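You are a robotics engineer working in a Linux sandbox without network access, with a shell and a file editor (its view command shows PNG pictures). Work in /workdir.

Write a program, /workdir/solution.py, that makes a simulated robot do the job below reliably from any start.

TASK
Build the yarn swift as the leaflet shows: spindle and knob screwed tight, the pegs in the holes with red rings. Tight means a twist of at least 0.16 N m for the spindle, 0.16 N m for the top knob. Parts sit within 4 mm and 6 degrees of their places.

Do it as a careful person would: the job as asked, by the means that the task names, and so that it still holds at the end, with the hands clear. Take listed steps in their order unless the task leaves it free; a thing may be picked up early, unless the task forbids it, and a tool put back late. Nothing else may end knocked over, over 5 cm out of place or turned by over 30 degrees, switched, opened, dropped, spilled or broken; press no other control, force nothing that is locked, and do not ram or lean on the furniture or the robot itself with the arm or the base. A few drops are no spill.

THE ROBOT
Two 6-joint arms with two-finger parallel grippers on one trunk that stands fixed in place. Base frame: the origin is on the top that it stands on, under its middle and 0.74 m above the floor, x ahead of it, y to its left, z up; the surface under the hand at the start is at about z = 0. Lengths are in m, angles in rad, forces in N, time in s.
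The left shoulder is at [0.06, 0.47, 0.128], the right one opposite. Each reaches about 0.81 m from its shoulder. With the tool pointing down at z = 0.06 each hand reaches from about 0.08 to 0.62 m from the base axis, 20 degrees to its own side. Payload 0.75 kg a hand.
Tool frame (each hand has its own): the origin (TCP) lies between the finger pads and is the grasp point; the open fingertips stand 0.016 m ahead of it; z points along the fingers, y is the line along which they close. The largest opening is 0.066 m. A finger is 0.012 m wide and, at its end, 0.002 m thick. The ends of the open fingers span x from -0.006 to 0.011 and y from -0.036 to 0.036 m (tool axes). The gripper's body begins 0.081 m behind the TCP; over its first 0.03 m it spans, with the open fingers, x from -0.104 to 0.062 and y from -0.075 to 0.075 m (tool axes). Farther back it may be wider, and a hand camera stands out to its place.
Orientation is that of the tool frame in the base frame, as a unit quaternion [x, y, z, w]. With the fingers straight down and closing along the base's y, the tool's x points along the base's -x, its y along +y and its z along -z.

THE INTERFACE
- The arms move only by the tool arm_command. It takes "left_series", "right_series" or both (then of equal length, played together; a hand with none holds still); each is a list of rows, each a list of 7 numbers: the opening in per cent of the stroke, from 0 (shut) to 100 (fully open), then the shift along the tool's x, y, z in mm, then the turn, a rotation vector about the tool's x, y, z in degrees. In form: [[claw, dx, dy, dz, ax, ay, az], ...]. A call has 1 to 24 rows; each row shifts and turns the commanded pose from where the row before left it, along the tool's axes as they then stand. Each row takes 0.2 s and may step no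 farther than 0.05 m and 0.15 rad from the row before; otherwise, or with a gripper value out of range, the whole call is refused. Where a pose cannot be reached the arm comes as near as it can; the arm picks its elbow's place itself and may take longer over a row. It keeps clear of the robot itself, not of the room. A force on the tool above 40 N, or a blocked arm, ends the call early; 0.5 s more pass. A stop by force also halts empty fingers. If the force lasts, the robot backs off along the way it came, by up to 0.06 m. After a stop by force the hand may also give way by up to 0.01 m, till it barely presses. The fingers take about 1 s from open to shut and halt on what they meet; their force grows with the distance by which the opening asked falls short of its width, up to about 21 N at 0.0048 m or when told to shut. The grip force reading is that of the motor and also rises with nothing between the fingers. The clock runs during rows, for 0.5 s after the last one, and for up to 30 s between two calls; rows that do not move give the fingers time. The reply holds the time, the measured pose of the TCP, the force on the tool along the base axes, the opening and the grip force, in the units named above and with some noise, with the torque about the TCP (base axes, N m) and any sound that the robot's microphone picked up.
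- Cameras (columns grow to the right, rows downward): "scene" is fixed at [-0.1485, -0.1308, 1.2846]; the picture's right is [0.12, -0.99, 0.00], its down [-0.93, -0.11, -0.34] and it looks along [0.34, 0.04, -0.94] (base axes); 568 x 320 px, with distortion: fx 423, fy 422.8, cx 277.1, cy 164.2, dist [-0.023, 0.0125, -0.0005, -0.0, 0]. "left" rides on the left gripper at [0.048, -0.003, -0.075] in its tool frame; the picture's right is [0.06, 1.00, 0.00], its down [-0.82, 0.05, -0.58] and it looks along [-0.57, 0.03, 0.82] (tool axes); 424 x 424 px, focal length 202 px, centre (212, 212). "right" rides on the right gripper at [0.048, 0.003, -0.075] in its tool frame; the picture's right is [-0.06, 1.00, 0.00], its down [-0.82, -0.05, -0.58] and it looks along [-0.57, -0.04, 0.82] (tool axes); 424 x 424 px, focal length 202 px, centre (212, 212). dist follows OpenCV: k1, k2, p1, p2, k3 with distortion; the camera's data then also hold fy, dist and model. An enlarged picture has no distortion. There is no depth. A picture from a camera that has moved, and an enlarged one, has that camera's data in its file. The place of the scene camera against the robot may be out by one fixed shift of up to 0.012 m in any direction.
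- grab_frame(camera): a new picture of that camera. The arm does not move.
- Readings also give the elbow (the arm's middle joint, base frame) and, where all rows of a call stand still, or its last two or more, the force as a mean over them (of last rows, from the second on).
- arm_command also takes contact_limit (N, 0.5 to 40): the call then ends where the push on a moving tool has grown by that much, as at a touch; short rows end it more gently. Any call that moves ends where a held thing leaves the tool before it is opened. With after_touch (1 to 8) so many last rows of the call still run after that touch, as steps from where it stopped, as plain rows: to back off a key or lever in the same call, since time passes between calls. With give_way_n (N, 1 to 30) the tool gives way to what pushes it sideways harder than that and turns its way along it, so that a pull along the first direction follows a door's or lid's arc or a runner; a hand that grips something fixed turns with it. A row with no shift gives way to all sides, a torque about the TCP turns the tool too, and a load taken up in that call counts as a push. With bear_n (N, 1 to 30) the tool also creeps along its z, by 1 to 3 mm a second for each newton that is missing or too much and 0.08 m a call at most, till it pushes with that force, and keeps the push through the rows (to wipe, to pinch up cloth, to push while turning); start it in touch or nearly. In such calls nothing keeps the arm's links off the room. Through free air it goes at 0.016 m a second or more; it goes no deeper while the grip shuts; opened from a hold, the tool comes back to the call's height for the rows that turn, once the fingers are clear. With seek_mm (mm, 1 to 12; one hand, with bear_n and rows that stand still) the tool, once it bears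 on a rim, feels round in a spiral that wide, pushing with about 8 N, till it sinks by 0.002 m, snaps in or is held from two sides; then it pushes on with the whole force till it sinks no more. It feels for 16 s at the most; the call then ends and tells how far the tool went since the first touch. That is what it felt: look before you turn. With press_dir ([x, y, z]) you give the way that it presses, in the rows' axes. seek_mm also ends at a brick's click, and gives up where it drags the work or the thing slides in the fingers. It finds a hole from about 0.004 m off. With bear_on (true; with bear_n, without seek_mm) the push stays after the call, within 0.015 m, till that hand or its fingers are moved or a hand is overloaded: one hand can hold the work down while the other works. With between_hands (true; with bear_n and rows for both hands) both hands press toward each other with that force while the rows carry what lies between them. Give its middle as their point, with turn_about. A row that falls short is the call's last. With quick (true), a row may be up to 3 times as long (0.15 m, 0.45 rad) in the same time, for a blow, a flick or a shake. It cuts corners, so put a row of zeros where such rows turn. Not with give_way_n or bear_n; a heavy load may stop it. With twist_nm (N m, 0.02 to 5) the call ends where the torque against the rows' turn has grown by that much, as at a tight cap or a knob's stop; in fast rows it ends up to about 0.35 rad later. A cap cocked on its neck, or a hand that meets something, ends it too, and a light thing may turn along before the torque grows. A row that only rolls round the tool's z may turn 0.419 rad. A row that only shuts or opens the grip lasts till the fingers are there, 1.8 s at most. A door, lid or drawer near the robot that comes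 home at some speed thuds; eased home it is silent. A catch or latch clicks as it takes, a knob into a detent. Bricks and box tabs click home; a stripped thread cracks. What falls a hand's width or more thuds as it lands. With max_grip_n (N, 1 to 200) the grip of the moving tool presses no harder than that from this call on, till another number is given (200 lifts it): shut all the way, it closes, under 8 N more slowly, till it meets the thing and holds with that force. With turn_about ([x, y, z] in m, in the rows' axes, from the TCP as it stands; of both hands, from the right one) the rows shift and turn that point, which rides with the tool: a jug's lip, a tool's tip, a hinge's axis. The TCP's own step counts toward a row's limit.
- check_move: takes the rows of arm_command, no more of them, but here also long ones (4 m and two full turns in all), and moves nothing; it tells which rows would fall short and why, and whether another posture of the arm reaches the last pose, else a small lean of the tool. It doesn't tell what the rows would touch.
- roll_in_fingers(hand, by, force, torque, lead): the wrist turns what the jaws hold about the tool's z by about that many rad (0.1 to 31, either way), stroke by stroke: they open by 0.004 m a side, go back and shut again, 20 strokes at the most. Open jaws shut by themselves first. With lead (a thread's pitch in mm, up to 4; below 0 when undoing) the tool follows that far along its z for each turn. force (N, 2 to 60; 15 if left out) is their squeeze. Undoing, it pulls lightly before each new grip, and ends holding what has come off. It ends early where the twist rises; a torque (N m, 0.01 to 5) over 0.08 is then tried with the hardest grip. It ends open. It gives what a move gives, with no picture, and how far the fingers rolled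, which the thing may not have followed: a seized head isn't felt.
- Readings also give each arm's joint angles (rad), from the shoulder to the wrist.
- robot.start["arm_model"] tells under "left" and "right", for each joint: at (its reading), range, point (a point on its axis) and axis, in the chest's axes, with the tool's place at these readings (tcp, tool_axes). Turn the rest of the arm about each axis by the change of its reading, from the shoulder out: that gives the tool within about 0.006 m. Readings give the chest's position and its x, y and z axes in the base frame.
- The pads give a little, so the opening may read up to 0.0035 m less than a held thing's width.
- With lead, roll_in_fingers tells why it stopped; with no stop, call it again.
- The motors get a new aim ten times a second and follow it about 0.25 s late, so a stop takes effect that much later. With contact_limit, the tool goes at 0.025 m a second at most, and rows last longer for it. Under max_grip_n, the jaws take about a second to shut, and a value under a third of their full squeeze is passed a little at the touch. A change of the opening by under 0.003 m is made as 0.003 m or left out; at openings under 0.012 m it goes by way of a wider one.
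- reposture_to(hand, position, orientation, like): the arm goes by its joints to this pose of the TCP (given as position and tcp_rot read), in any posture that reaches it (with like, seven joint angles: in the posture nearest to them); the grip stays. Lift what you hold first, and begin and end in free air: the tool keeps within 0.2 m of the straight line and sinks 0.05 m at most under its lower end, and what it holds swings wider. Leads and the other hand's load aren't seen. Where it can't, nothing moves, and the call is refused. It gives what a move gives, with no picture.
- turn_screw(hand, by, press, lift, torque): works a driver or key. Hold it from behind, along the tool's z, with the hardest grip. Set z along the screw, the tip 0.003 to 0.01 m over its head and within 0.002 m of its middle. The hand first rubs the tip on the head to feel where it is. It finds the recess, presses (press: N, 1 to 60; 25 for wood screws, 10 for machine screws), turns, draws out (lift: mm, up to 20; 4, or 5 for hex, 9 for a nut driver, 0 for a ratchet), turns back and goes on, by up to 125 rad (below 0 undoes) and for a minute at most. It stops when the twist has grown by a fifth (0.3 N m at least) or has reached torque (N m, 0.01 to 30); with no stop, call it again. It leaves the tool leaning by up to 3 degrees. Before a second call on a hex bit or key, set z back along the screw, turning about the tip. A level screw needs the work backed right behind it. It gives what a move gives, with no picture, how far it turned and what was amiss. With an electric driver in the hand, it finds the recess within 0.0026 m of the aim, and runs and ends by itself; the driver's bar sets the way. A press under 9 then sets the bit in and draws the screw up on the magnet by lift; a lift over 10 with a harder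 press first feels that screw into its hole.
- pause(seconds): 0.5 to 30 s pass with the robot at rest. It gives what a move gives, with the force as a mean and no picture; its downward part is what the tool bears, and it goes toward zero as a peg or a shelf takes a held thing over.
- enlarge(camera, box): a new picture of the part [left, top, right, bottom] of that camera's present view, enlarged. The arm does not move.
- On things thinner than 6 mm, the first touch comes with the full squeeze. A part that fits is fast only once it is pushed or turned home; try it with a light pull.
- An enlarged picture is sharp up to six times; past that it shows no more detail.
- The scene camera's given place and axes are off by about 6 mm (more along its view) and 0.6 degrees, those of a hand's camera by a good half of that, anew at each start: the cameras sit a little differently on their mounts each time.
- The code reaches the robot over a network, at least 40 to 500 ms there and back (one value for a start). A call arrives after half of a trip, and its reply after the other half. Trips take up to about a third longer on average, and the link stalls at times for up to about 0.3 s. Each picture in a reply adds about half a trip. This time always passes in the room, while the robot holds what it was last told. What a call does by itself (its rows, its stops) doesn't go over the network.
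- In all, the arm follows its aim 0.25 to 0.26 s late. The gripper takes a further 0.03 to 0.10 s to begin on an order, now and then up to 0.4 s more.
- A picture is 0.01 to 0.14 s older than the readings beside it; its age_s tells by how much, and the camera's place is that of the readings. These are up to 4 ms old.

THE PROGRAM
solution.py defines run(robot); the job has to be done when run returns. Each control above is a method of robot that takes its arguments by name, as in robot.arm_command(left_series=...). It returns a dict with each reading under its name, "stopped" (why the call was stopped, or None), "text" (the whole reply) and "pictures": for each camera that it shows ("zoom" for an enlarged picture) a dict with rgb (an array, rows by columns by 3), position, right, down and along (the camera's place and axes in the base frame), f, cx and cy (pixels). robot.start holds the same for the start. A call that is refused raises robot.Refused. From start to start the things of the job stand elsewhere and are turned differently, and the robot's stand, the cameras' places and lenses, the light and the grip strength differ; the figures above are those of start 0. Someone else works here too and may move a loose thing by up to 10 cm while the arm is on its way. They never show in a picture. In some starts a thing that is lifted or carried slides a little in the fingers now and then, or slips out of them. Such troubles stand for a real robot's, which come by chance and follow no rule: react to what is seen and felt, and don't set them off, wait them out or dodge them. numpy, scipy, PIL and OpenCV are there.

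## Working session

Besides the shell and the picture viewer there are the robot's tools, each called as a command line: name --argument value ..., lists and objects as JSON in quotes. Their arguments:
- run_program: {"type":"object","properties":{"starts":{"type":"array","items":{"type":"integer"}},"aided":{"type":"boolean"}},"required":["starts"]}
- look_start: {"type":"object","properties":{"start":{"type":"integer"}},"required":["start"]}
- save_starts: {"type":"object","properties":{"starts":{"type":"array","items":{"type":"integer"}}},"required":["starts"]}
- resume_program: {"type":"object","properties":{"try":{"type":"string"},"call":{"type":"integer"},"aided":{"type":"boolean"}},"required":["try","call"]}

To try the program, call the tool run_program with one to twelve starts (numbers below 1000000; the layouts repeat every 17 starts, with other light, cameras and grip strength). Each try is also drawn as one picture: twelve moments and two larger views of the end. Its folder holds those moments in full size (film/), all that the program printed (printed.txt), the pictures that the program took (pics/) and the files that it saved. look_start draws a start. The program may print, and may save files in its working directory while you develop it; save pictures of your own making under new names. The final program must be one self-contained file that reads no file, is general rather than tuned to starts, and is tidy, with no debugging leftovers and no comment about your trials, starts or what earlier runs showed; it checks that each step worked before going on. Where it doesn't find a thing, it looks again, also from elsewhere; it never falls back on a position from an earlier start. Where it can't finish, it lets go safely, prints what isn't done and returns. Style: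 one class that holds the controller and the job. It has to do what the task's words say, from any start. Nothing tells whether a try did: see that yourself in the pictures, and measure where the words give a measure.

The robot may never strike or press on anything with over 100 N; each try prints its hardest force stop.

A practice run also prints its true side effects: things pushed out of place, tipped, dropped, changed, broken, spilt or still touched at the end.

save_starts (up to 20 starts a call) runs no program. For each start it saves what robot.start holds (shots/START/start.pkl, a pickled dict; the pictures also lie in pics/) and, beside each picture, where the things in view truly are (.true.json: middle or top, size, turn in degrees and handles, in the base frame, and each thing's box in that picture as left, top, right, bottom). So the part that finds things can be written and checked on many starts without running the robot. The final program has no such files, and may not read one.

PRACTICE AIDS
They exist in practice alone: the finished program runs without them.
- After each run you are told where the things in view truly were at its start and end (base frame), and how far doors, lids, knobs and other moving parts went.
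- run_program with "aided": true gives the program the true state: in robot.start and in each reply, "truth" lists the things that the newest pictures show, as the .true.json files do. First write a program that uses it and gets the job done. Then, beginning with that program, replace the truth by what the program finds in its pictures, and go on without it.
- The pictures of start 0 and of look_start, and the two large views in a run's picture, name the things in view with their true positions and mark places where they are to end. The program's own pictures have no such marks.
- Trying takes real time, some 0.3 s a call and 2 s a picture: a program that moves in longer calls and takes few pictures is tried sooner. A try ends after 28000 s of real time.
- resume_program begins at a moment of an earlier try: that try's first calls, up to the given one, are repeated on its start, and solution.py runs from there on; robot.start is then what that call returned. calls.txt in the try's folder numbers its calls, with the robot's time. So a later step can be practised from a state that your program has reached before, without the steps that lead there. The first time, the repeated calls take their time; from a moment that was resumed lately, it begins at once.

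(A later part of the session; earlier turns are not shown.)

```bash
cd /workdir && for s in 137 141 145 148 151 152; do echo $s; grep " home \|tightening the" runs/042_start$s/out.txt | cut -d' ' -f3- | sed 's/real.*//' | tr -s ' ' | cut -c1-90; done
```

```text
137
===== tightening the spindle 
home [-1.27 8.78 0. ] [-1.13 9.23 3.37] [-1.7, -8.3, 3.3]
home [-1.96 13.42 0. ] [-3.37 9.65 4.51] [-2.0, -9.1, 3.6]
home [-3.55 14.18 0. ] [-3.42 10.84 5.37] [-2.4, -9.2, 3.7]
home [-3.47 16.81 0. ] [-4.15 8.72 6.79] [-1.8, -8.5, 3.2]
===== tightening the knob 
home [-2.8 6.47 0. ] [-2.54 6.36 2.37] [-0.3, -5.2, 0.2]
home [-3.06 10.64 0. ] [-3.17 10.4 3.42] [-2.4, -9.2, 2.2]
home [-3.4 13.91 0. ] [-3.59 11.32 4.54] [-1.5, -10.8, 3.4]
home [-4.08 18.21 0. ] [-4.99 9.3 5.21] [-0.3, -8.8, 1.8]
home [-3.73 13.54 0. ] [-4.64 12.12 5.7 ] [-2.1, -11.3, 5.1]
141
===== tightening the spindle 
home [ 1.99 10.21 0. ] [0.97 7.64 3.35] [-4.2, -8.9, 3.9]
home [ 1.11 10.91 0. ] [-0.08 7.8 4.55] [-2.7, -9.9, 4.0]
home [-0.48 9.13 0. ] [-0.35 9.45 5.37] [-1.8, -8.7, 2.9]
home [-1.14 13.06 0. ] [-1.66 10.92 6.43] [0.7, 0.7, 3.9]
===== tightening the knob 
home [5.58 8.1 0. ] [4.05 7.32 6.34] [-6.5, -10.3, 5.1]
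home [ 5.63 13.19 0. ] [ 4.2 10.72 7.74] [3.2, 3.5, 2.5]
145
===== tightening the spindle 
home [-0.28 8.77 0. ] [-2.93 6.48 1.11] [1.0, -8.3, 4.3]
home [-1.56 8.96 0. ] [-3.91 6.12 3.34] [1.8, -7.5, 2.3]
home [-3.35 11.45 0. ] [-4.04 7.03 4.1 ] [1.3, -7.0, 0.8]
home [-3.37 10.94 0. ] [-4.58 7.64 4.95] [2.4, -6.7, 2.7]
home [-3.83 15.4 0. ] [-4.6 8.74 6.5 ] [-0.6, -0.3, 0.2]
===== tightening the knob 
home [2.81 6.43 0. ] [1.35 5.65 3.53] [-3.2, -7.9, 1.0]
home [1.37 9.75 0. ] [-1.42 6.85 4.64] [1.6, -8.4, 4.5]
home [-2.14 10.38 0. ] [-2.18 10.4 5.61] [1.8, 1.1, 2.9]
home [-0.74 13.89 0. ] [-1.27 12.64 6.88] [1.6, 2.0, 3.1]
148
===== tightening the spindle 
home [-0.42 10.05 0. ] [-1.73 6.84 3.75] [-0.2, -8.6, 1.8]
home [-2.53 8.45 0. ] [-2.81 6.89 5.01] [-0.3, -10.5, 3.8]
home [-3.36 9.19 0. ] [-3.82 7.58 5.95] [0.1, -8.2, 1.2]
home [-3.24 10.51 0. ] [-3.73 8.21 7.07] [-0.6, -10.2, 5.3]
===== tightening the knob 
home [4.04 9.63 0. ] [2.6 7.44 5.49] [-5.8, -11.8, 4.0]
===== tightening the knob 
151
===== tightening the spindle 
home [0.71 9.15 0. ] [0.4 8.41 2.42] [-2.0, -7.9, 4.1]
home [ 1.57 15.08 0. ] [ 1.46 15.33 3.58] [0.4, 0.2, 2.5]
home [ 2.94 18.9 0. ] [1.4 7.97 4.34] [2.1, 3.0, 0.9]
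home [ 1.25 13.31 0. ] [-0.17 7.86 5.65] [-1.5, -8.8, 2.5]
home [-0.46 10.6 0. ] [-0.26 10.67 6.9 ] [-3.2, -11.6, 7.1]
===== tightening the knob 
home [-0.31 7.55 0. ] [-0.28 7.05 3.86] [-5.1, -11.4, 7.1]
home [ 2.44 11.23 0. ] [ 1.7 11.09 5.68] [0.6, -0.7, 3.3]
home [ 1.15 18.6 0. ] [ 0.65 18.19 6.6 ] [2.0, 1.9, 0.0]
152
===== tightening the spindle 
home [-2.11 9.53 0. ] [-3.01 7.6 4.74] [-1.2, -9.3, 4.8]
home [-4.2 10.22 0. ] [-4.55 9.69 6.15] [-0.2, -9.4, 3.2]
home [-6.39 14.33 0. ] [-4.01 7.96 7.17] [0.7, -7.7, 1.3]
===== tightening the knob 
home [-4.29 6.4 0. ] [-4.17 6.27 2.71] [0.1, -4.6, -1.0]
home [-3.9 8.35 0. ] [-3.95 8.25 3.81] [-1.9, -9.9, 4.5]
home [-5.5 12.5 0. ] [-6.29 10.39 4.96] [-0.6, -11.3, 3.5]
home [-7.09 12.26 0. ] [-6.66 11.25 5.2 ] [-0.3, -10.3, 3.6]
home [-8.41 15.52 0. ] [-7.34 10.48 6.68] [0.8, -9.9, 4.0]
```

```bash
cd /workdir && ls && cat solution.py && cat tools/final.py && ls runs | tail -15 && wc -l src/*.py
```

```text
dev
pics
runs
shots
solution.py
src
start0
tools
view
import sys; sys.path.insert(0,'/workdir/dev')
from harness import run
"""src/*.py -> one file without the development notes"""
import ast,glob,sys,re
src=''.join(open(f).read() for f in sorted(glob.glob('/workdir/src/[a-z]_*.py')))
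tree=ast.parse(src); drop=set()
for node in ast.walk(tree):
    if isinstance(node,ast.Expr) and isinstance(node.value,ast.Call) and getattr(node.value.func,'attr','')=='note':
        drop|=set(range(node.lineno,node.end_lineno+1))
    if isinstance(node,ast.FunctionDef) and node.name in('note','describe'):
        drop|=set(range(node.lineno,node.end_lineno+(2 if node.name=='note' else 3)))
out=''.join(l for i,l in enumerate(src.splitlines(True),1) if i not in drop)
compile(out,'solution','exec'); open(sys.argv[1],'w').write(out)
print(len(out.splitlines()),'lines; over 120:',sum(len(l)>120 for l in out.splitlines()),'longest',max(map(len,out.splitlines())))
tree=ast.parse(out)
names=[n.id for n in ast.walk(tree) if isinstance(n,ast.Name) and isinstance(n.ctx,ast.Load)]+[n.attr for n in ast.walk(tree) if isinstance(n,ast.Attribute)]
for n in ast.walk(tree):
    if isinstance(n,ast.FunctionDef):
        if n.name not in names and n.name not in('run','__init__'): print('unused def',n.name)
        loads={x.id for x in ast.walk(n) if isinstance(x,ast.Name) and isinstance(x.ctx,ast.Load)}
        for x in ast.walk(n):
            if isinstance(x,ast.Name) and isinstance(x.ctx,ast.Store) and x.id not in loads and x.id!='_': print('unused var',n.name,x.id)
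            if isinstance(x,ast.arg) and x.arg not in loads and x.arg!='self': print('unused arg',n.name,x.arg)
for n in tree.body:
    if isinstance(n,ast.Assign):
        for x in ast.walk(n.targets[0]):
            if isinstance(x,ast.Name) and x.id not in names: print('unused const',x.id)
039_start131
040_start131
041_start131
042_start137
042_start139
042_start140
042_start141
042_start145
042_start146
042_start147
042_start148
042_start149
042_start150
042_start151
042_start152
   188 src/a_geometry.py
   184 src/b_shapes.py
    62 src/c_vision.py
    98 src/c_x.py
   236 src/c_y.py
   433 src/d_motion.py
   166 src/e_find.py
   236 src/f_plan.py
   129 src/g_handle.py
   514 src/h_job.py
    66 src/i_run.py
  2312 total
```

```bash
cd /workdir && cat src/h_job.py
```

```text
    # ---- the swift

    def move_swift(self, pose):
        for thing in self.swift:
            thing.pose = pose @ thing.place

    def built(self, thing):
        return any(thing is other for other in self.swift)

    def build_in(self, thing, place):
        thing.place = place
        self.swift.append(thing)
        self.move_swift(self.foot.pose)

    def fit_swift(self, pictures, places):
        """Fit the whole swift from the first of these places that suits; its arms may have turned. Returns how well."""
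        shape, yaw, best = joined(self.swift), yaw_of(self.foot.pose), (None, 0.0)
        turning = [thing for thing in self.swift if thing.name in ARMS]
        spread = (4 * MM, 4 * MM, 2 * MM, 0.002, 0.002, 0.05 * bool(turning))
        for place, turns in itertools.product(places, [[0], range(-90, 90, 3)][:1 + bool(turning)]):
            pose = max((shift(*place[:2], 0) @ turn("z", yaw + angle * DEG) for angle in turns), key=lambda pose: sum(
                colour_share(pictures, thing.shape, pose @ thing.place, ()) for thing in turning))
            best = max(best, best_fit(pictures, shape, [pose], spread, (5, 10), frame=pose), key=lambda item: item[1])
            if best[1] > CLEAR:
                break
        self.note("swift", round(best[1], 2), best[0] is not None and step_of(invert(self.foot.pose) @ best[0])[[0, 1, 2, 5]] / (MM, MM, MM, DEG))
        if best[1] > FAIR:
            self.move_swift(best[0])
        return best[1] > FAIR

    def swift_places(self, grid):
        """Where the votes suggest the swift's foot or the middle of its pale arm."""
        taken = self.blocks_of(self.swift) + robot_blocks() + self.furniture
        poses = candidates(grid, "foot", taken, RESTS["foot"])[:3]
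        if self.built(self.parts["pale arm"]):
            poses += candidates(grid, "pale arm", taken, [SEATS["pale arm"].place])[:3]
        return [pose[:3, 3] for pose in poses]

    def await_rest(self):
        """Wait till the scene camera shows the swift's arms at rest: they run on for long after the least push."""
        shot = self.lens["scene"]
        view = Record(camera=self.told_camera(shot), f=shot["f"], centre=(shot["cx"], shot["cy"]))
        place, depth = project(view, self.foot.pose[:3, 3] + 0.08 * UP)
        half = 0.22 * shot["f"] / depth
        box = np.clip([*place - half, *place + half], 0, shot["rgb"].shape[1::-1] * 2).astype(int).tolist()
        before = None
        for index in range(14):
            self.update(self.robot.pause(seconds=min(1 + 2 * index, 10)))
            now = tone_of(self.robot.enlarge(camera="scene", box=box)["pictures"]["zoom"]["rgb"], 2)
            if index and share_changed(before, now) < 0.001:
                break
            before = now

    def locate_swift(self):
        """Measure where the swift stands and how it is turned. Returns the pictures that show it."""
        if self.built(self.parts["pale arm"]):
            self.await_rest()
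        for attempt in range(4):
            pictures, centre = self.close_ups(self.foot), self.foot.pose[:3, 3]
            if self.fit_swift(pictures, [centre]):
                return pictures
            if attempt == 1:
                pictures += self.views_of(centre + 0.04 * UP, 0.3, [None], 4, self.swift)
            elif attempt > 1:
                pictures += self.survey()
            self.fit_swift(best_views(pictures, self.foot.shape, self.foot.pose, (), 6),
                           self.swift_places(self.count_votes(pictures, centre, 0.35)))
        raise Trouble("the swift can't be made out")

    def review(self):
        """Locate the swift and see that its newest part is still on."""
        pictures, last = self.locate_swift(), self.swift[-1]
        if last is not self.foot and not last.tight:
            if grade(pictures, last.shape, last.pose, self.blocks_of([last]))[1] < DIM:
                self.check(last)

    def in_place(self, thing):
        """Whether a close look shows this part of the swift in its place."""
        pose, score = grade(self.close_ups(thing), thing.shape, thing.pose, self.blocks_of([thing]), 2)
        miss = carry(pose, thing.shape.middle) - carry(thing.pose, thing.shape.middle)
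        self.note("check", thing.name, round(score, 2), miss / MM, round(tilt_of(pose) / DEG, 1))
        return score >= DIM and np.linalg.norm(miss) < 8 * MM and miss[2] < 3.5 * MM

    def check(self, thing):
        """Strike a part off the swift if it isn't in its place, even after the swift is located anew."""
        if not self.in_place(thing):
            self.locate_swift()
            if not self.in_place(thing):
                self.swift = [other for other in self.swift if other is not thing]
                raise Trouble(f"the {thing.name} is not in its place")

    def drag(self, group, suits):
        """Drag the group of things, fingertips on the first, to a place that suits. Returns whether there is one."""
        plan = self.best_drag(group, suits)
        if not plan:
            return False
        hand, tool, way = plan
        self.note("drag", group[0].name, hand, way / MM)
        if self.held[hand]:
            self.relay(self.held[hand], self.picks(self.held[hand]))
            return True
        self.park(OTHER[hand])
        self.set_gap(hand, 0)
        self.travel(hand, joints_for(hand, shift(*STANDOFF * UP) @ tool))
        self.land(hand, shift(0, 0, 30 * MM) @ tool, FINGERTIP, UP, 2 * MM)
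        self.slide(hand, -27 * MM * UP, contact_limit=8)
        while self.push(hand) < (20 if group[0] is self.foot else 7):
            if (self.tool(hand) - tool)[2, 3] < -10 * MM or self.slide(hand, -2 * MM * UP):
                raise Trouble(f"the {hand} fingers missed the {group[0].name}")
        start, moved = self.tool(hand), np.zeros(3)
        for _ in range(3):
            if np.linalg.norm(way - moved) > 5 * MM and np.linalg.norm(self.state[f"{hand}_force"][:2]) < 22:
                self.slide(hand, way - moved, 4 * MM)
                moved = (self.tool(hand) - start)[:3, 3] * (1, 1, 0)
                self.note("  dragged", moved / MM, self.state[f"{hand}_force"])
        for thing in group:
            thing.pose = shift(*moved) @ thing.pose
        self.relax(hand)
        self.slide(hand, STANDOFF * UP)
        return True

    def free_screws(self):
        """Drag the swift, if need be, to where its screws can be turned."""
        for _ in range(4):
            if not self.can_screw(4 * MM) and self.drag(self.swift, lambda: self.can_screw(12 * MM)):
                self.locate_swift()

    def clear_picks(self, thing):
        """The ways to take the thing, once it is dragged into the open or what is in the way is moved."""
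        def in_the_open():
            return self.grasps(thing, thing.pose)

        for _ in range(4):
            if not self.holder(thing):
                self.measure(thing)
            picks = self.picks(thing)
            if picks:
                return picks
            if thing.rack or not self.drag([thing], in_the_open):
                skin = carry(thing.pose, thing.shape.skin)
                loose = [(distances(other.shape.blocks(other.pose), skin).min(), other) for other in self.parts.values()
                         if self.known(other) and other is not thing and not self.built(other)]
                gap, other = min(loose, key=lambda item: item[0], default=(1, None))
                if gap < 0.04:
                    self.set_aside(other, [column(shift(*point[:2], 0), 0.04, (0, 0.03)) for point in skin[::4]])
                elif self.drag(self.swift, in_the_open):
                    self.locate_swift()
                else:
                    break
        raise Trouble(f"there is no room to take the {thing.name}")

    def set_aside(self, thing, keep_off):
        self.measure(thing)
        self.relay(thing, self.picks(thing), None, keep_off)

    def fetch(self, thing, place):
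        """Get the thing into a hand that can bring it to its place on the foot. Returns that hand's grasp."""
        for _ in range(6):
            picks, puts = self.clear_picks(thing), self.puts(thing, self.foot.pose @ place)
            if not puts:
                self.drag(self.swift, lambda: self.puts(thing, self.foot.pose @ place))
                raise Trouble(f"the place of the {thing.name} was out of reach")
            way = self.best_way(thing, picks, puts)
            if not way:
                self.relay(thing, picks, puts)
            elif self.holder(thing) == way.put.hand:
                return way.put
            else:
                self.note("way", thing.name, way.pick.hand, way.put.hand, round(way.cost, 1))
                self.carry_along(thing, way)
        raise Trouble(f"the {thing.name} could not be fetched")

    def relay(self, thing, picks, puts=None, keep_off=()):
        """Lay the thing on a free spot, if possible one from where one of the puts can follow."""
        options = []
        for spot in itertools.islice(self.free_spots(thing, keep_off), 40 if picks else 0):
            there = self.grasps(thing, spot)
            way = self.best_way(thing, picks, there)
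            if way:
                onward = self.best_way(thing, there, puts) if puts else way
                options.append((way.cost + (onward.cost if onward else 50), spot, way))
                if sum(cost < 50 for cost, _, _ in options) > 3:
                    break
        if not options:
            raise Trouble(f"there is no free spot for the {thing.name}")
        _, spot, way = min(options, key=lambda option: option[0])
        self.note("relay", thing.name, spot[:3, 3], way.pick.hand, way.put.hand)
        self.carry_along(thing, way)
        self.put_down(way.put.hand, spot @ way.put.spin)

    def sight(self, hand, host, place):
        """Hover beside the held thing's place on the host things and measure both. Returns that place's pose."""
        thing = self.held[hand]
        seat = SEATS[thing.name]
        over = shift(0, 0, seat.depth + HOVER) @ host[0].pose @ place @ invert(thing.in_tool)
        asides = [(-12, 0), (-6, 0), (0, 0)] if thing.shape.round else [(0, y) for y in (34, -34, 26, -26, 16, -16, 0)]
        goals = [self.within_range(hand, shift(*(over[:3, :2] @ aside) * (MM, MM, 0)) @ over) for aside in asides]
        room = self.room_test(hand)
        self.travel(hand, next((q for q in goals if q is not None and room(q) > 4 * MM), goals[-1]))
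        entry = carry(host[0].pose @ place, seat.nose + seat.depth * UP)
        pictures = [self.photograph(hand, (entry + carry(thing.pose, seat.nose)) / 2, 0.035),
                    self.photograph(hand, entry - 0.03 * UP, 0.1)]
        self.inspect(hand)
        shape, blocks = joined(host), self.blocks_of(host)
        guesses = [host[0].pose @ turn("y", tilt) for tilt in ROCKING[:1 if host[0] is self.foot else None]]
        spread = (4 * MM, 4 * MM, 2 * MM, 0.005, 0.005, 0.03)
        pose, quality = best_fit(pictures, shape, guesses, spread, (2, 4, 7), blocks, shift(*entry))
        self.note("sight", round(quality, 2), (carry(pose @ place, seat.nose + seat.depth * UP) - entry) / MM,
                  step_of(pose @ invert(host[0].pose))[3:] / DEG)
        if quality < DIM:
            raise Trouble("the swift is no longer where it was")
        if host[0] is self.foot:
            self.move_swift(pose)
        return pose @ place

    def aim_at(self, hand, pose, within=0.7 * MM):
        """Bring the held thing to rest at pose."""
        thing = self.held[hand]
        self.land(hand, pose @ invert(thing.in_tool), carry(thing.in_tool, SEATS[thing.name].nose), UP, within)

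    def wiggle(self, hand, pose, radius, petals):
        """Move the held thing round pose: in a circle, or in petals that pass through its middle."""
        centre = pose @ invert(self.held[hand].in_tool)
        angles = np.linspace(0, 2 * np.pi, 24) if petals else np.arange(14) * np.pi / 6
        spots = radius * np.cos(petals / 2 * angles) * np.exp(1j * (angles + self.random.uniform(0, 2 * np.pi)))
        self.trace(hand, [shift(spot.real, spot.imag, 0) @ centre for spot in spots])

    def work_down(self, hand, pose, goal, wiggles):
        """Lower the held thing to less than goal above pose, feeling round where it catches. Returns its height."""
        thing = self.held[hand]
        high = self.lower(hand, pose[2, 3])
        self.note("lower", high / MM, goal / MM, (thing.pose - pose)[:2, 3] / MM, self.state[f"{hand}_force"])
        for radius, petals in wiggles:
            if high > goal:
                level = (forward(hand, self.aim[hand]) @ thing.in_tool - pose)[2, 3] + (self.push(hand) - 5) * 0.4 * MM
                self.wiggle(hand, shift(0, 0, level) @ pose, radius, petals)
                high = self.lower(hand, pose[2, 3])
                self.note("wiggle", radius / MM, high / MM, (thing.pose - pose)[:2, 3] / MM, self.state[f"{hand}_force"])
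        return high

    def slip_on(self, hand, pose):
        """Slide the held thing down the spindle to pose."""
        thing = self.held[hand]
        self.aim_at(hand, shift(0, 0, SEATS[thing.name].depth + 2.5 * MM) @ pose)
        if self.work_down(hand, pose, 2.5 * MM, WIGGLES) > 2.5 * MM:
            raise Trouble(f"the {thing.name} does not go into its place")

    def start_screw(self, hand, pose):
        """Give the held screw its first turn in the thread at pose. Returns how high it then stands."""
        thing, roll = self.held[hand], self.joints(hand)[5]
        aside = (pose @ invert(thing.in_tool))[:3, 1] * (9 * MM, 9 * MM, 0)
        self.aim_at(hand, shift(*aside + (SEATS[thing.name].depth + 5 * MM) * UP) @ pose, 2 * MM)
        rim = self.lower(hand, pose[2, 3])
        self.note("rim", rim / MM, (thing.pose - pose)[:2, 3] / MM)
        self.slide(hand, 15 * MM * UP)
        self.aim_at(hand, shift(0, 0, rim + 2.5 * MM) @ pose)
        high = self.work_down(hand, pose, rim - 1.3 * MM, WIGGLES[:2])
        if high > rim - 1.3 * MM:
            raise Trouble(f"the {thing.name} does not find its thread")
        self.stroke(hand)
        self.note("first stroke", (high - thing.pose[2, 3] + pose[2, 3]) / MM)
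        if thing.pose[2, 3] - pose[2, 3] > high - 0.4 * MM:
            self.twist(hand, roll - self.joints(hand)[5], RUNNING_PRESS)
            raise Trouble(f"the thread of the {thing.name} does not catch")
        return thing.pose[2, 3] - pose[2, 3]

    def watch_peg(self, hand, arm, place, pose):
        """Measure the held peg and its place on the arm, which dips and swings at a touch. Returns that place."""
        peg, hole = self.held[hand], carry(pose, 16 * MM * UP)
        picture = self.photograph(hand, hole, 0.055)
        guesses = [pose @ invert(place) @ turn("z", swing * DEG) @ turn("y", np.sign(place[0, 3]) * dip * DEG)
                   for swing in (0, -1, 1, -2, 2, -3, 3, -4, 4, -5, 5) for dip in (0, 1.5, 3, 4.5)]
        seen, quality = best_fit([picture], arm.shape, guesses, (MM, MM, 4 * MM, 0.02, 0.02, 0.01), (2,),
                                 self.blocks_of([arm]), shift(*hole))
        peg.pose, score = fit([picture], peg.shape, picture.tool @ peg.in_tool,
                              (0.3 * MM, 0.3 * MM, MM, 0.02, 0.02, 1e-4), 2 * MM, frame=picture.tool)
        peg.in_tool = invert(picture.tool) @ peg.pose
        self.note("peg", round(quality, 2), round(score, 2), (seen @ place - pose)[:3, 3] / MM, (peg.pose - seen @ place)[:3, 3] / MM)
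        if min(quality, score) < DIM:
            raise Trouble("the peg and its hole can't be made out")
        return (seen @ place)[:3, 3]

    def set_peg(self, hand, arm, place):
        peg = self.held[hand]
        for _ in range(5):
            pose = self.sight(hand, [arm], place)
            self.aim_at(hand, shift(0, 0, 19 * MM) @ pose)
            for height, most in ((9 * MM, 12.5 * MM), (-2.5 * MM, 3 * MM)):
                self.slide(hand, ((pose - peg.pose)[2, 3] + height) * UP, 3 * MM)
                hole = self.watch_peg(hand, arm, place, pose)
                for radius in (1.2 * MM, 2 * MM):
                    if peg.pose[2, 3] - hole[2] > most:
                        self.wiggle(hand, shift(*hole[:2] - pose[:2, 3], height) @ pose, radius, 4)
                        hole = self.watch_peg(hand, arm, place, pose)
                if peg.pose[2, 3] - hole[2] > most:
                    break
            else:
                return
            self.slide(hand, ((pose - peg.pose)[2, 3] + 35 * MM) * UP)
        raise Trouble("the peg does not go into its hole")

    def sits_at(self, thing, place):
        """Whether the thing turns out to be at its place on the foot already."""
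        def miss():
            return carry(thing.pose, thing.shape.middle) - carry(self.foot.pose @ place, thing.shape.middle)

        if self.holder(thing) or not self.known(thing) or np.linalg.norm(miss()) > 0.03:
            return False
        self.measure(thing)
        near = np.linalg.norm(miss()[:2]) < 3 * MM and abs(miss()[2]) < (7 if thing.name in SCREWS else 3) * MM
        lined_up = thing.shape.round or abs((self.foot.pose @ place)[:3, 0] @ thing.pose[:3, 1]) < 0.1
        return near and lined_up and tilt_of(thing.pose) < 6 * DEG

    def mount_part(self, thing, place, arm=None):
        """Fetch the thing and put it at place on the foot, a peg into the arm."""
        if self.sits_at(thing, place):
            high = (thing.pose - self.foot.pose @ place)[2, 3] if thing.name in SCREWS else 0
            self.build_in(thing, shift(0, 0, high) @ place)
            return
        put = self.fetch(thing, place)
        hand = put.hand
        self.park(OTHER[hand])
        if arm:
            self.set_peg(hand, arm, invert(arm.place) @ place @ put.spin)
        elif thing.name in SCREWS:
            place = shift(0, 0, self.start_screw(hand, self.sight(hand, self.swift, place @ put.spin))) @ place
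        else:
            self.slip_on(hand, self.sight(hand, self.swift, place @ put.spin))
        self.back_off(hand, put.gap)
        self.build_in(thing, place)

    # ---- screwing

    def twist(self, hand, angle, press, **options):
        """Turn the held thing clockwise about its own axis, pressing it straight down with about this force."""
        thing, reach = self.held[hand], np.linalg.norm((self.tool(hand)[:3, 3] - shoulder(hand))[:2])
        give = (self.state[f"{hand}_force"] - press * UP) * (SIDE_GIVE, SIDE_GIVE, GIVE * reach**2)
        start = shift(*give) @ forward(hand, self.aim[hand] + self.lead[hand])
        centre = shift(*carry(start, carry(thing.in_tool, thing.shape.middle) * (1, 0, 1)))
        angles = np.linspace(0, angle, 2 + int(abs(angle) / 0.13))[1:]
        path = [joints_for(hand, centre @ shift(0, 0, -LEAD * part) @ turn("z", -part) @ invert(centre) @ start)
                for part in angles]
        self.aim[hand], self.lead[hand] = path[-1], np.zeros(6)
        return self.follow(hand, path, **options)

    def stroke(self, hand):
        """Turn the held thing as far as the wrist goes, or till it resists. Returns whether it is tight."""
        drags, floor = self.drags[hand], self.tool(hand)[2, 3] - MOST_SINK
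        while (left := STROKE / 2 - self.joints(hand)[5]) > 0.1 and self.tool(hand)[2, 3] > floor:
            stop = self.twist(hand, min(left, 1.8), RUNNING_PRESS, twist_nm=0.11)
            self.note("stroke", stop and stop[:60], round(self.joints(hand)[5], 2), self.torque(hand), self.tool(hand)[:3, 3] / MM,
                      self.state[f"{hand}_force"], self.gap(hand) / MM)
            if stop or self.torque(hand) > np.median(drags) + 0.09:
                return self.tighten(hand, np.median(drags), floor) > TIGHT
            drags.append(self.torque(hand))
        return False

    def tighten(self, hand, drag, floor):
        """Turn by small steps till the fingers slip or the twist is ample. Returns the twist reached beyond drag.

        A press keeps the foot from turning along but uses up friction in the fingers, so it grows only slowly."""
        start, torques, reached = self.tool(hand), [0.0, 0.0], 0.0
        for index in range(24):
            if self.twist(hand, 2 * DEG * (index > 0), RUNNING_PRESS + 0.6 * index):
                raise Trouble(f"the {hand} hand was stopped while it tightened")
            torques.append(self.torque(hand) - drag)
            self.note("  inch", round(torques[-1], 2), self.state[f"{hand}_force"], self.tool(hand)[:3, 3] / MM, self.joints(hand)[5] / DEG)
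            if self.tool(hand)[2, 3] < floor or np.linalg.norm((self.tool(hand) - start)[:2, 3]) > 3 * MM:
                break
            reached = max(reached, np.mean(torques[-3:]))
            if reached > AMPLE or self.joints(hand)[5] > 2.88 or index > 6 and reached < 0.06:
                break
        self.note("twist", round(reached, 3), round(drag, 3))
        return reached

    def screw_home(self, thing):
        """Turn the thing that stands in its thread till it is tight."""
        self.free_screws()
        grip = GRIPS[thing.name][0]
        options = [self.best_grasp(hand, thing, thing.pose, grip, 0.01, True) for hand in SIDES]
        if not any(options):
            raise Trouble(f"the {thing.name} is out of reach")
        best = min(filter(None, options), key=lambda option: option.cost)
        hand, home = best.hand, SEATS[thing.name].place
        self.park(OTHER[hand])
        self.grasp(thing, best, best.spin)
        spot, high = thing.pose[:3, 3], (thing.pose - self.foot.pose @ home)[2, 3]
        for _ in range(16):
            roll = self.joints(hand)[5]
            thing.tight = self.stroke(hand)
            if thing.tight:
                break
            high = max(high - LEAD * (self.joints(hand)[5] - roll), 0)
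            thing.place = shift(0, 0, high) @ home
            self.note("height", high / MM)
            self.regrip(hand, grip)
            astray = (spot - thing.pose[:3, 3]) * (1, 1, 0)
            if np.linalg.norm(astray) > 7 * MM:  # the foot wanders under the strokes
                self.slide(hand, astray, 3 * MM, contact_limit=15)
                self.note("home", astray / MM, (spot - thing.pose[:3, 3]) / MM, self.state[f"{hand}_force"])
                self.relax(hand)
        self.back_off(hand, grip.width + OPENING)
        if not thing.tight:
            raise Trouble(f"the {thing.name} does not get tight")
        thing.place = home
        self.move_swift(self.foot.pose)

    def regrip(self, hand, grip):
        """Open the fingers, roll the wrist back and take the thing in its thread anew."""
        thing = self.held[hand]
        x, y, _ = carry(self.tool(hand), thing.in_tool[:3, 3] * (1, 0, 1))
        self.relax(hand)
        self.held[hand] = None
        self.move_swift(shift(x, y, self.foot.pose[2, 3]) @ turn("z", yaw_of(self.foot.pose)))
        self.set_gap(hand, grip.width + 20 * MM)
        sunk = (thing.pose @ grip.tool - self.tool(hand))[2, 3]
        if sunk > 2 * MM:
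            self.slide(hand, sunk * UP, 3 * MM)
        back = -STROKE / 2 - self.joints(hand)[5]
        self.aim[hand][5] += back
        self.play(hand, [self.command[hand] @ turn("z", angle) for angle in np.linspace(0, back, 16)[1:]])
        picture = self.photograph(hand, carry(thing.pose, thing.shape.middle), 0.04)
        places = [(0, 0, 0), *ring_points([0, 0, 0], 9 * MM, 8)[0]]  # an opening finger may take the thing along
        pose, quality = best_fit([picture], thing.shape, [shift(*place) @ thing.pose for place in places],
                                 (5 * MM, 5 * MM, 0.7 * MM, 0.003, 0.003, 1e-4), (3, 8))
        self.note("regrip", round(quality, 2), (pose - thing.pose)[:3, 3] / MM)
        if quality < FAIR:
            raise Trouble(f"the {thing.name} has left its place")
        pose = shift(*pose[:3, 3]) @ turn("z", yaw_of(self.tool(hand)) - yaw_of(grip.tool))
        self.trace(hand, [shift(0, 0, height * MM) @ pose @ grip.tool for height in (3, 6, 6, 4, 2, 1, 0)])
        if np.linalg.norm((self.tool(hand) - pose @ grip.tool)[:2, 3]) > 1.8 * MM:
            self.land(hand, shift(0, 0, 2 * MM) @ pose @ grip.tool)
        self.advance(hand, pose @ grip.tool)
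        self.close_on(hand, thing, pose, grip)

    # ---- the steps

    def prepare(self):
        """Calibrate the arms and find what is on the table."""
        self.first_survey = pictures = self.survey()
        self.furniture = (leaflets(self.calibrate(pictures)) or FIRST_GUESS[1:]) + UNSEEN
        for hand in SIDES:
            self.table[hand] = table_tone([picture for picture in pictures if picture.hand == hand])
        for picture in pictures:
            picture.table = self.table[picture.hand]
        self.take_stock(pictures)
        if not self.known(self.foot):
            self.search(self.foot)
        for thing in [*self.racks, *(self.parts[name] for name in ARMS)]:
            if not self.known(thing):
                with contextlib.suppress(Trouble):
                    self.search(thing)
        spots = TABLE[0] + np.moveaxis(np.indices(self.bare.shape), 0, -1) * CELL
        self.bare += np.linalg.norm(spots - self.foot.pose[:2, 3], axis=2) < 0.085  # nothing else lies under the foot
        self.swift = [self.foot]

    def add_part(self, thing):
        self.free_screws()
        if thing.name == "pale arm":
            for arm in (self.parts["dark arm"], thing):
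                if not self.holder(arm):
                    self.measure(arm)
            self.move_swift(shift(*self.foot.pose[:3, 3]) @ turn("z", self.cross_yaw()))
        self.mount_part(thing, SEATS[thing.name].place)

    def marked_hole(self, arm, side):
        """The place on the foot of a peg in the red-ringed hole at one end of the arm."""
        point = carry(arm.pose, [side * 0.15, 0, 18 * MM])
        holes = [at for at in PEG_HOLES if at * side > 0]
        for count in (1, 3):
            for picture in self.views_of(point, 0.18, [0.06], count, self.swift):
                pose, _ = best_fit([picture], arm.shape, [arm.pose @ turn("y", tilt) for tilt in ROCKING],
                                   (3 * MM, 3 * MM, MM, 0.005, 0.005, 0.02), (3, 6), frame=shift(*point))
                rings = [carry(pose, ring_points([at, 0, 18 * MM], 7 * MM, 24)[0]) for at in holes]
                tones = [sample(picture.tone, project(picture, ring)[0]) for ring in rings]
                redness = np.array([np.median(tone[:, 0] - tone[:, 1]) for tone in tones])
                self.note("rings", arm.name, side, round(_, 2), redness)
                if redness.max() > np.median(redness) + 0.2:
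                    return arm.place @ shift(holes[redness.argmax()], 0, 0) @ SEATS["peg"].place
        raise Trouble(f"no red ring is seen at an end of the {arm.name}")

    def add_peg(self, arm, side):
        for name, end in itertools.product(ARMS, (-1, 1)):
            if (name, end) not in self.holes:
                self.holes[name, end] = self.marked_hole(self.parts[name], end)
        place = self.holes[arm.name, side]
        loose = [peg for peg in self.pegs if not self.built(peg)]
        peg = min(loose, key=lambda peg: (not self.holder(peg), peg.place is not place, not peg.rack,
                                          self.effort(peg, self.foot.pose @ place)))
        self.mount_part(peg, place, arm)

    def look_over(self):
        """See that the pegs stand in their places, and take the hands away."""
        for peg in self.pegs:
            self.check(peg)
        for hand in SIDES:
            self.park(hand)
        self.finished = True

    def steps_left(self):
        """What is still to do, in the leaflet's order: (words, method, arguments)."""
        steps = [] if self.swift else [("finding the parts", self.prepare, ())]
        for name in ("spindle", "washer", "pale arm", "dark arm", "knob"):
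            thing = self.parts[name]
            if not self.built(thing):
                steps.append((f"putting on the {name}", self.add_part, (thing,)))
            if name in SCREWS and not thing.tight:
                steps.append((f"tightening the {name}", self.screw_home, (thing,)))
        for name, side in itertools.product(ARMS, (-1, 1)):
            end = (SEATS[name].place @ shift(side, 0, 0))[:2, 3]
            if not any(self.built(peg) and peg.place[:2, 3] @ end > 0.1 for peg in self.pegs):
                steps.append((f"setting a peg in the {name}", self.add_peg, (self.parts[name], side)))
        return steps + [("the last look", self.look_over, ())] * (not self.finished)
```

```bash
cd /workdir && cp solution.py /tmp/dev_stub.py && python3 tools/final.py /workdir/solution.py && head -30 solution.py && cat src/i_run.py
```

```text
2273 lines; over 120: 0 longest 120
unused arg plank eye
"""Builds the yarn swift of the leaflet with two arms and their hand cameras.

The arms first calibrate themselves from pictures of the table. Every part is
then found by its colour, measured by fitting its edges, picked with a planned
grip, measured again in the fingers and put in its place. Lengths are in m and
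angles in rad; poses are 4 x 4 matrices.
"""
import contextlib
import itertools
import re
from types import SimpleNamespace as Record

import cv2
import numpy as np
from scipy.spatial.transform import Rotation

MM = 0.001
DEG = np.pi / 180
UP = np.array([0.0, 0.0, 1.0])
SIDES = {"right": -1, "left": 1}
OTHER = {"right": "left", "left": "right"}


# ---------------------------------------------------------------- geometry

def turn(axis, angle):
    """The pose that turns by angle about the x, y or z axis."""
    i, j = {"x": (1, 2), "y": (2, 0), "z": (0, 1)}[axis]
    pose = np.eye(4)
    pose[i, i] = pose[j, j] = np.cos(angle)

    def recover(self):
        """Bring both hands into free air after a step that went wrong."""
        for hand in sorted(SIDES, key=lambda hand: bool(self.held[hand])):
            thing, room = self.held[hand], self.room_test(hand)
            if thing and not self.built(thing):
                for _ in range(4):
                    now, above = (room(joints_for(hand, shift(*up * UP) @ self.tool(hand))) for up in (0, 20 * MM))
                    if now < 14 * MM and above > now - 3 * MM:
                        self.relax(hand)
                        self.slide(hand, 20 * MM * UP)
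                continue
            gap = self.claw[hand] / 100 * FULL_GAP
            if self.gap(hand) > gap + 3 * MM:  # the fingers are shut on something that is to stay
                gap = self.gap(hand) + OPENING
            if room(self.joints(hand)) < 12 * MM:
                self.back_off(hand, gap)
            self.set_gap(hand, gap)

    def empty_hands(self):
        for thing in list(self.held.values()):
            if thing and not self.built(thing):
                self.relay(thing, self.picks(thing))

    def build(self):
        """Take the steps in turn, each again if it goes wrong. Returns those that are not done."""
        failures = []
        for _ in range(STEPS_AT_MOST):
            steps = self.steps_left()
            if not steps or failures.count(steps[0][0]) >= ATTEMPTS:
                break
            words, method, arguments = steps[0]
            try:
                if self.swift:
                    self.review()
                if failures.count(words) in (3, 6):
                    self.empty_hands()
                method(*arguments)
                failures, self.mishaps = [other for other in failures if other != words], []
            except Exception as trouble:
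                print(f"While {words}: {trouble}")
                self.note("TROUBLE", trouble)
                failures.append(words)
                self.mishaps += [self.journey] if self.journey else []
                with contextlib.suppress(Trouble, self.robot.Refused):
                    self.recover()
        return [words for words, _, _ in self.steps_left()]

    def let_go(self):
        """Put down what the hands still hold and take them away."""
        with contextlib.suppress(Trouble, self.robot.Refused):
            self.empty_hands()
        for hand in SIDES:
            with contextlib.suppress(Trouble, self.robot.Refused):
                if self.held[hand]:
                    self.lower(hand, 0.0)
                    self.back_off(hand, FULL_GAP)
                self.park(hand)


def run(robot):
    builder = SwiftBuilder(robot)
    left = builder.build()
    if left:
        builder.let_go()
    print("Not done: " + "; ".join(left) if left else "The swift is built.")
```

run_program --starts '[153,155]'

```text
start 153: the program ran to its end; ended at 1987 s after 868 calls; force stops 0; side effects: none; picture: runs/043_start153/film.png
truly, at the start (base frame, m): swift foot middle [0.237, -0.147, 0.017], turned 88.0 degrees; thick washer middle [0.53, 0.14, 0.004], turned -84.0 degrees; pale arm middle [0.417, -0.111, 0.021], turned -86.0 degrees; dark arm middle [0.481, -0.106, 0.021], turned -86.0 degrees; yarn peg middle [0.304, 0.094, 0.061], turned 70.0 degrees; yarn peg middle [0.27, 0.0, 0.061], turned 70.0 degrees; yarn peg middle [0.244, -0.303, 0.061], turned 115.0 degrees; yarn peg middle [0.287, -0.394, 0.061], turned 115.0 degrees; spindle middle [0.253, 0.215, 0.015], turned -112.0 degrees; top knob middle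 [0.389, -0.392, 0.012], turned -99.0 degrees; spindle rack middle [0.287, 0.047, 0.012], turned -110.0 degrees; peg holder middle [0.266, -0.348, 0.012], turned -65.0 degrees; arm rest middle [0.449, -0.108, 0.006], turned -86.0 degrees; leaflet middle [0.638, -0.135, 0.133], turned -87.0 degrees; eye white middle [0.298, 0.429, 0.006], turned -90.0 degrees; lid frame middle [0.413, 0.455, 0.015], turned -90.0 degrees
truly, at the end (base frame, m): swift foot middle [0.242, -0.164, 0.017], turned 31.0 degrees; pale arm middle [0.242, -0.164, 0.073], turned 123.0 degrees; dark arm middle [0.242, -0.163, 0.073], turned 33.0 degrees; yarn peg middle [0.116, -0.245, 0.119], turned 137.0 degrees; yarn peg middle [0.368, -0.083, 0.119], turned 22.0 degrees; yarn peg middle [0.323, -0.29, 0.119], turned 110.0 degrees; yarn peg middle [0.161, -0.038, 0.119], turned -114.0 degrees; spindle middle [0.242, -0.164, 0.059], turned -112.0 degrees; top knob middle [0.242, -0.164, 0.095], turned 111.0 degrees; iris middle [0.298, 0.53, 0.006], turned 90.0 degrees; eye white middle [0.298, 0.429, 0.006], turned -90.0 degrees; lid frame middle [0.413, 0.455, 0.015], turned -90.0 degrees; frame rest middle [0.413, 0.455, 0.005], turned -90.0 degrees; peg holder middle [0.264, -0.35, 0.012], turned -65.0 degrees; oval plate middle [0.346, 0.73, 0.026], turned -90.0 degrees; thumb nut middle [0.503, 0.56, 0.006], turned 90.0 degrees
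While putting on the washer: the washer slipped out of the left hand
The swift is built.

start 155: the program ran to its end; ended at 1851 s after 801 calls; force stops 0; side effects: none; picture: runs/043_start155/film.png
truly, at the start (base frame, m): swift foot middle [0.221, -0.179, 0.017], turned -176.0 degrees; thick washer middle [0.439, 0.036, 0.004], turned -97.0 degrees; pale arm middle [0.412, -0.023, 0.015], turned 85.0 degrees; dark arm middle [0.503, -0.112, 0.021], turned -93.0 degrees; yarn peg middle [0.288, 0.047, 0.061], turned 107.0 degrees; yarn peg middle [0.317, -0.049, 0.061], turned 107.0 degrees; yarn peg middle [0.34, -0.317, 0.061], turned 74.0 degrees; yarn peg middle [0.314, -0.413, 0.061], turned 74.0 degrees; spindle middle [0.308, 0.179, 0.015], turned -179.0 degrees; top knob middle [0.415, -0.489, 0.012], turned 30.0 degrees; spindle rack middle [0.303, -0.001, 0.012], turned -73.0 degrees; peg holder middle [0.327, -0.365, 0.012], turned -106.0 degrees; arm rest middle [0.471, -0.11, 0.006], turned -93.0 degrees; leaflet middle [0.649, -0.146, 0.133], turned -91.0 degrees
truly, at the end (base frame, m): swift foot middle [0.226, -0.195, 0.017], turned 157.0 degrees; pale arm middle [0.226, -0.194, 0.073], turned 65.0 degrees; dark arm middle [0.226, -0.194, 0.073], turned -25.0 degrees; yarn peg middle [0.362, -0.257, 0.119], turned 81.0 degrees; yarn peg middle [0.09, -0.131, 0.119], turned 96.0 degrees; yarn peg middle [0.288, -0.058, 0.119], turned 100.0 degrees; yarn peg middle [0.163, -0.331, 0.119], turned 120.0 degrees; spindle middle [0.226, -0.195, 0.059], turned -81.0 degrees; top knob middle [0.226, -0.195, 0.095], turned -129.0 degrees; iris middle [0.298, 0.53, 0.006], turned 90.0 degrees; eye white middle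 [0.298, 0.429, 0.006], turned -90.0 degrees; peg holder middle [0.325, -0.367, 0.012], turned -105.0 degrees; lid frame middle [0.413, 0.455, 0.015], turned -90.0 degrees; frame rest middle [0.413, 0.455, 0.005], turned -90.0 degrees; oval plate middle [0.346, 0.73, 0.026], turned -90.0 degrees; thumb nut middle [0.503, 0.56, 0.006], turned 90.0 degrees
The swift is built.
```

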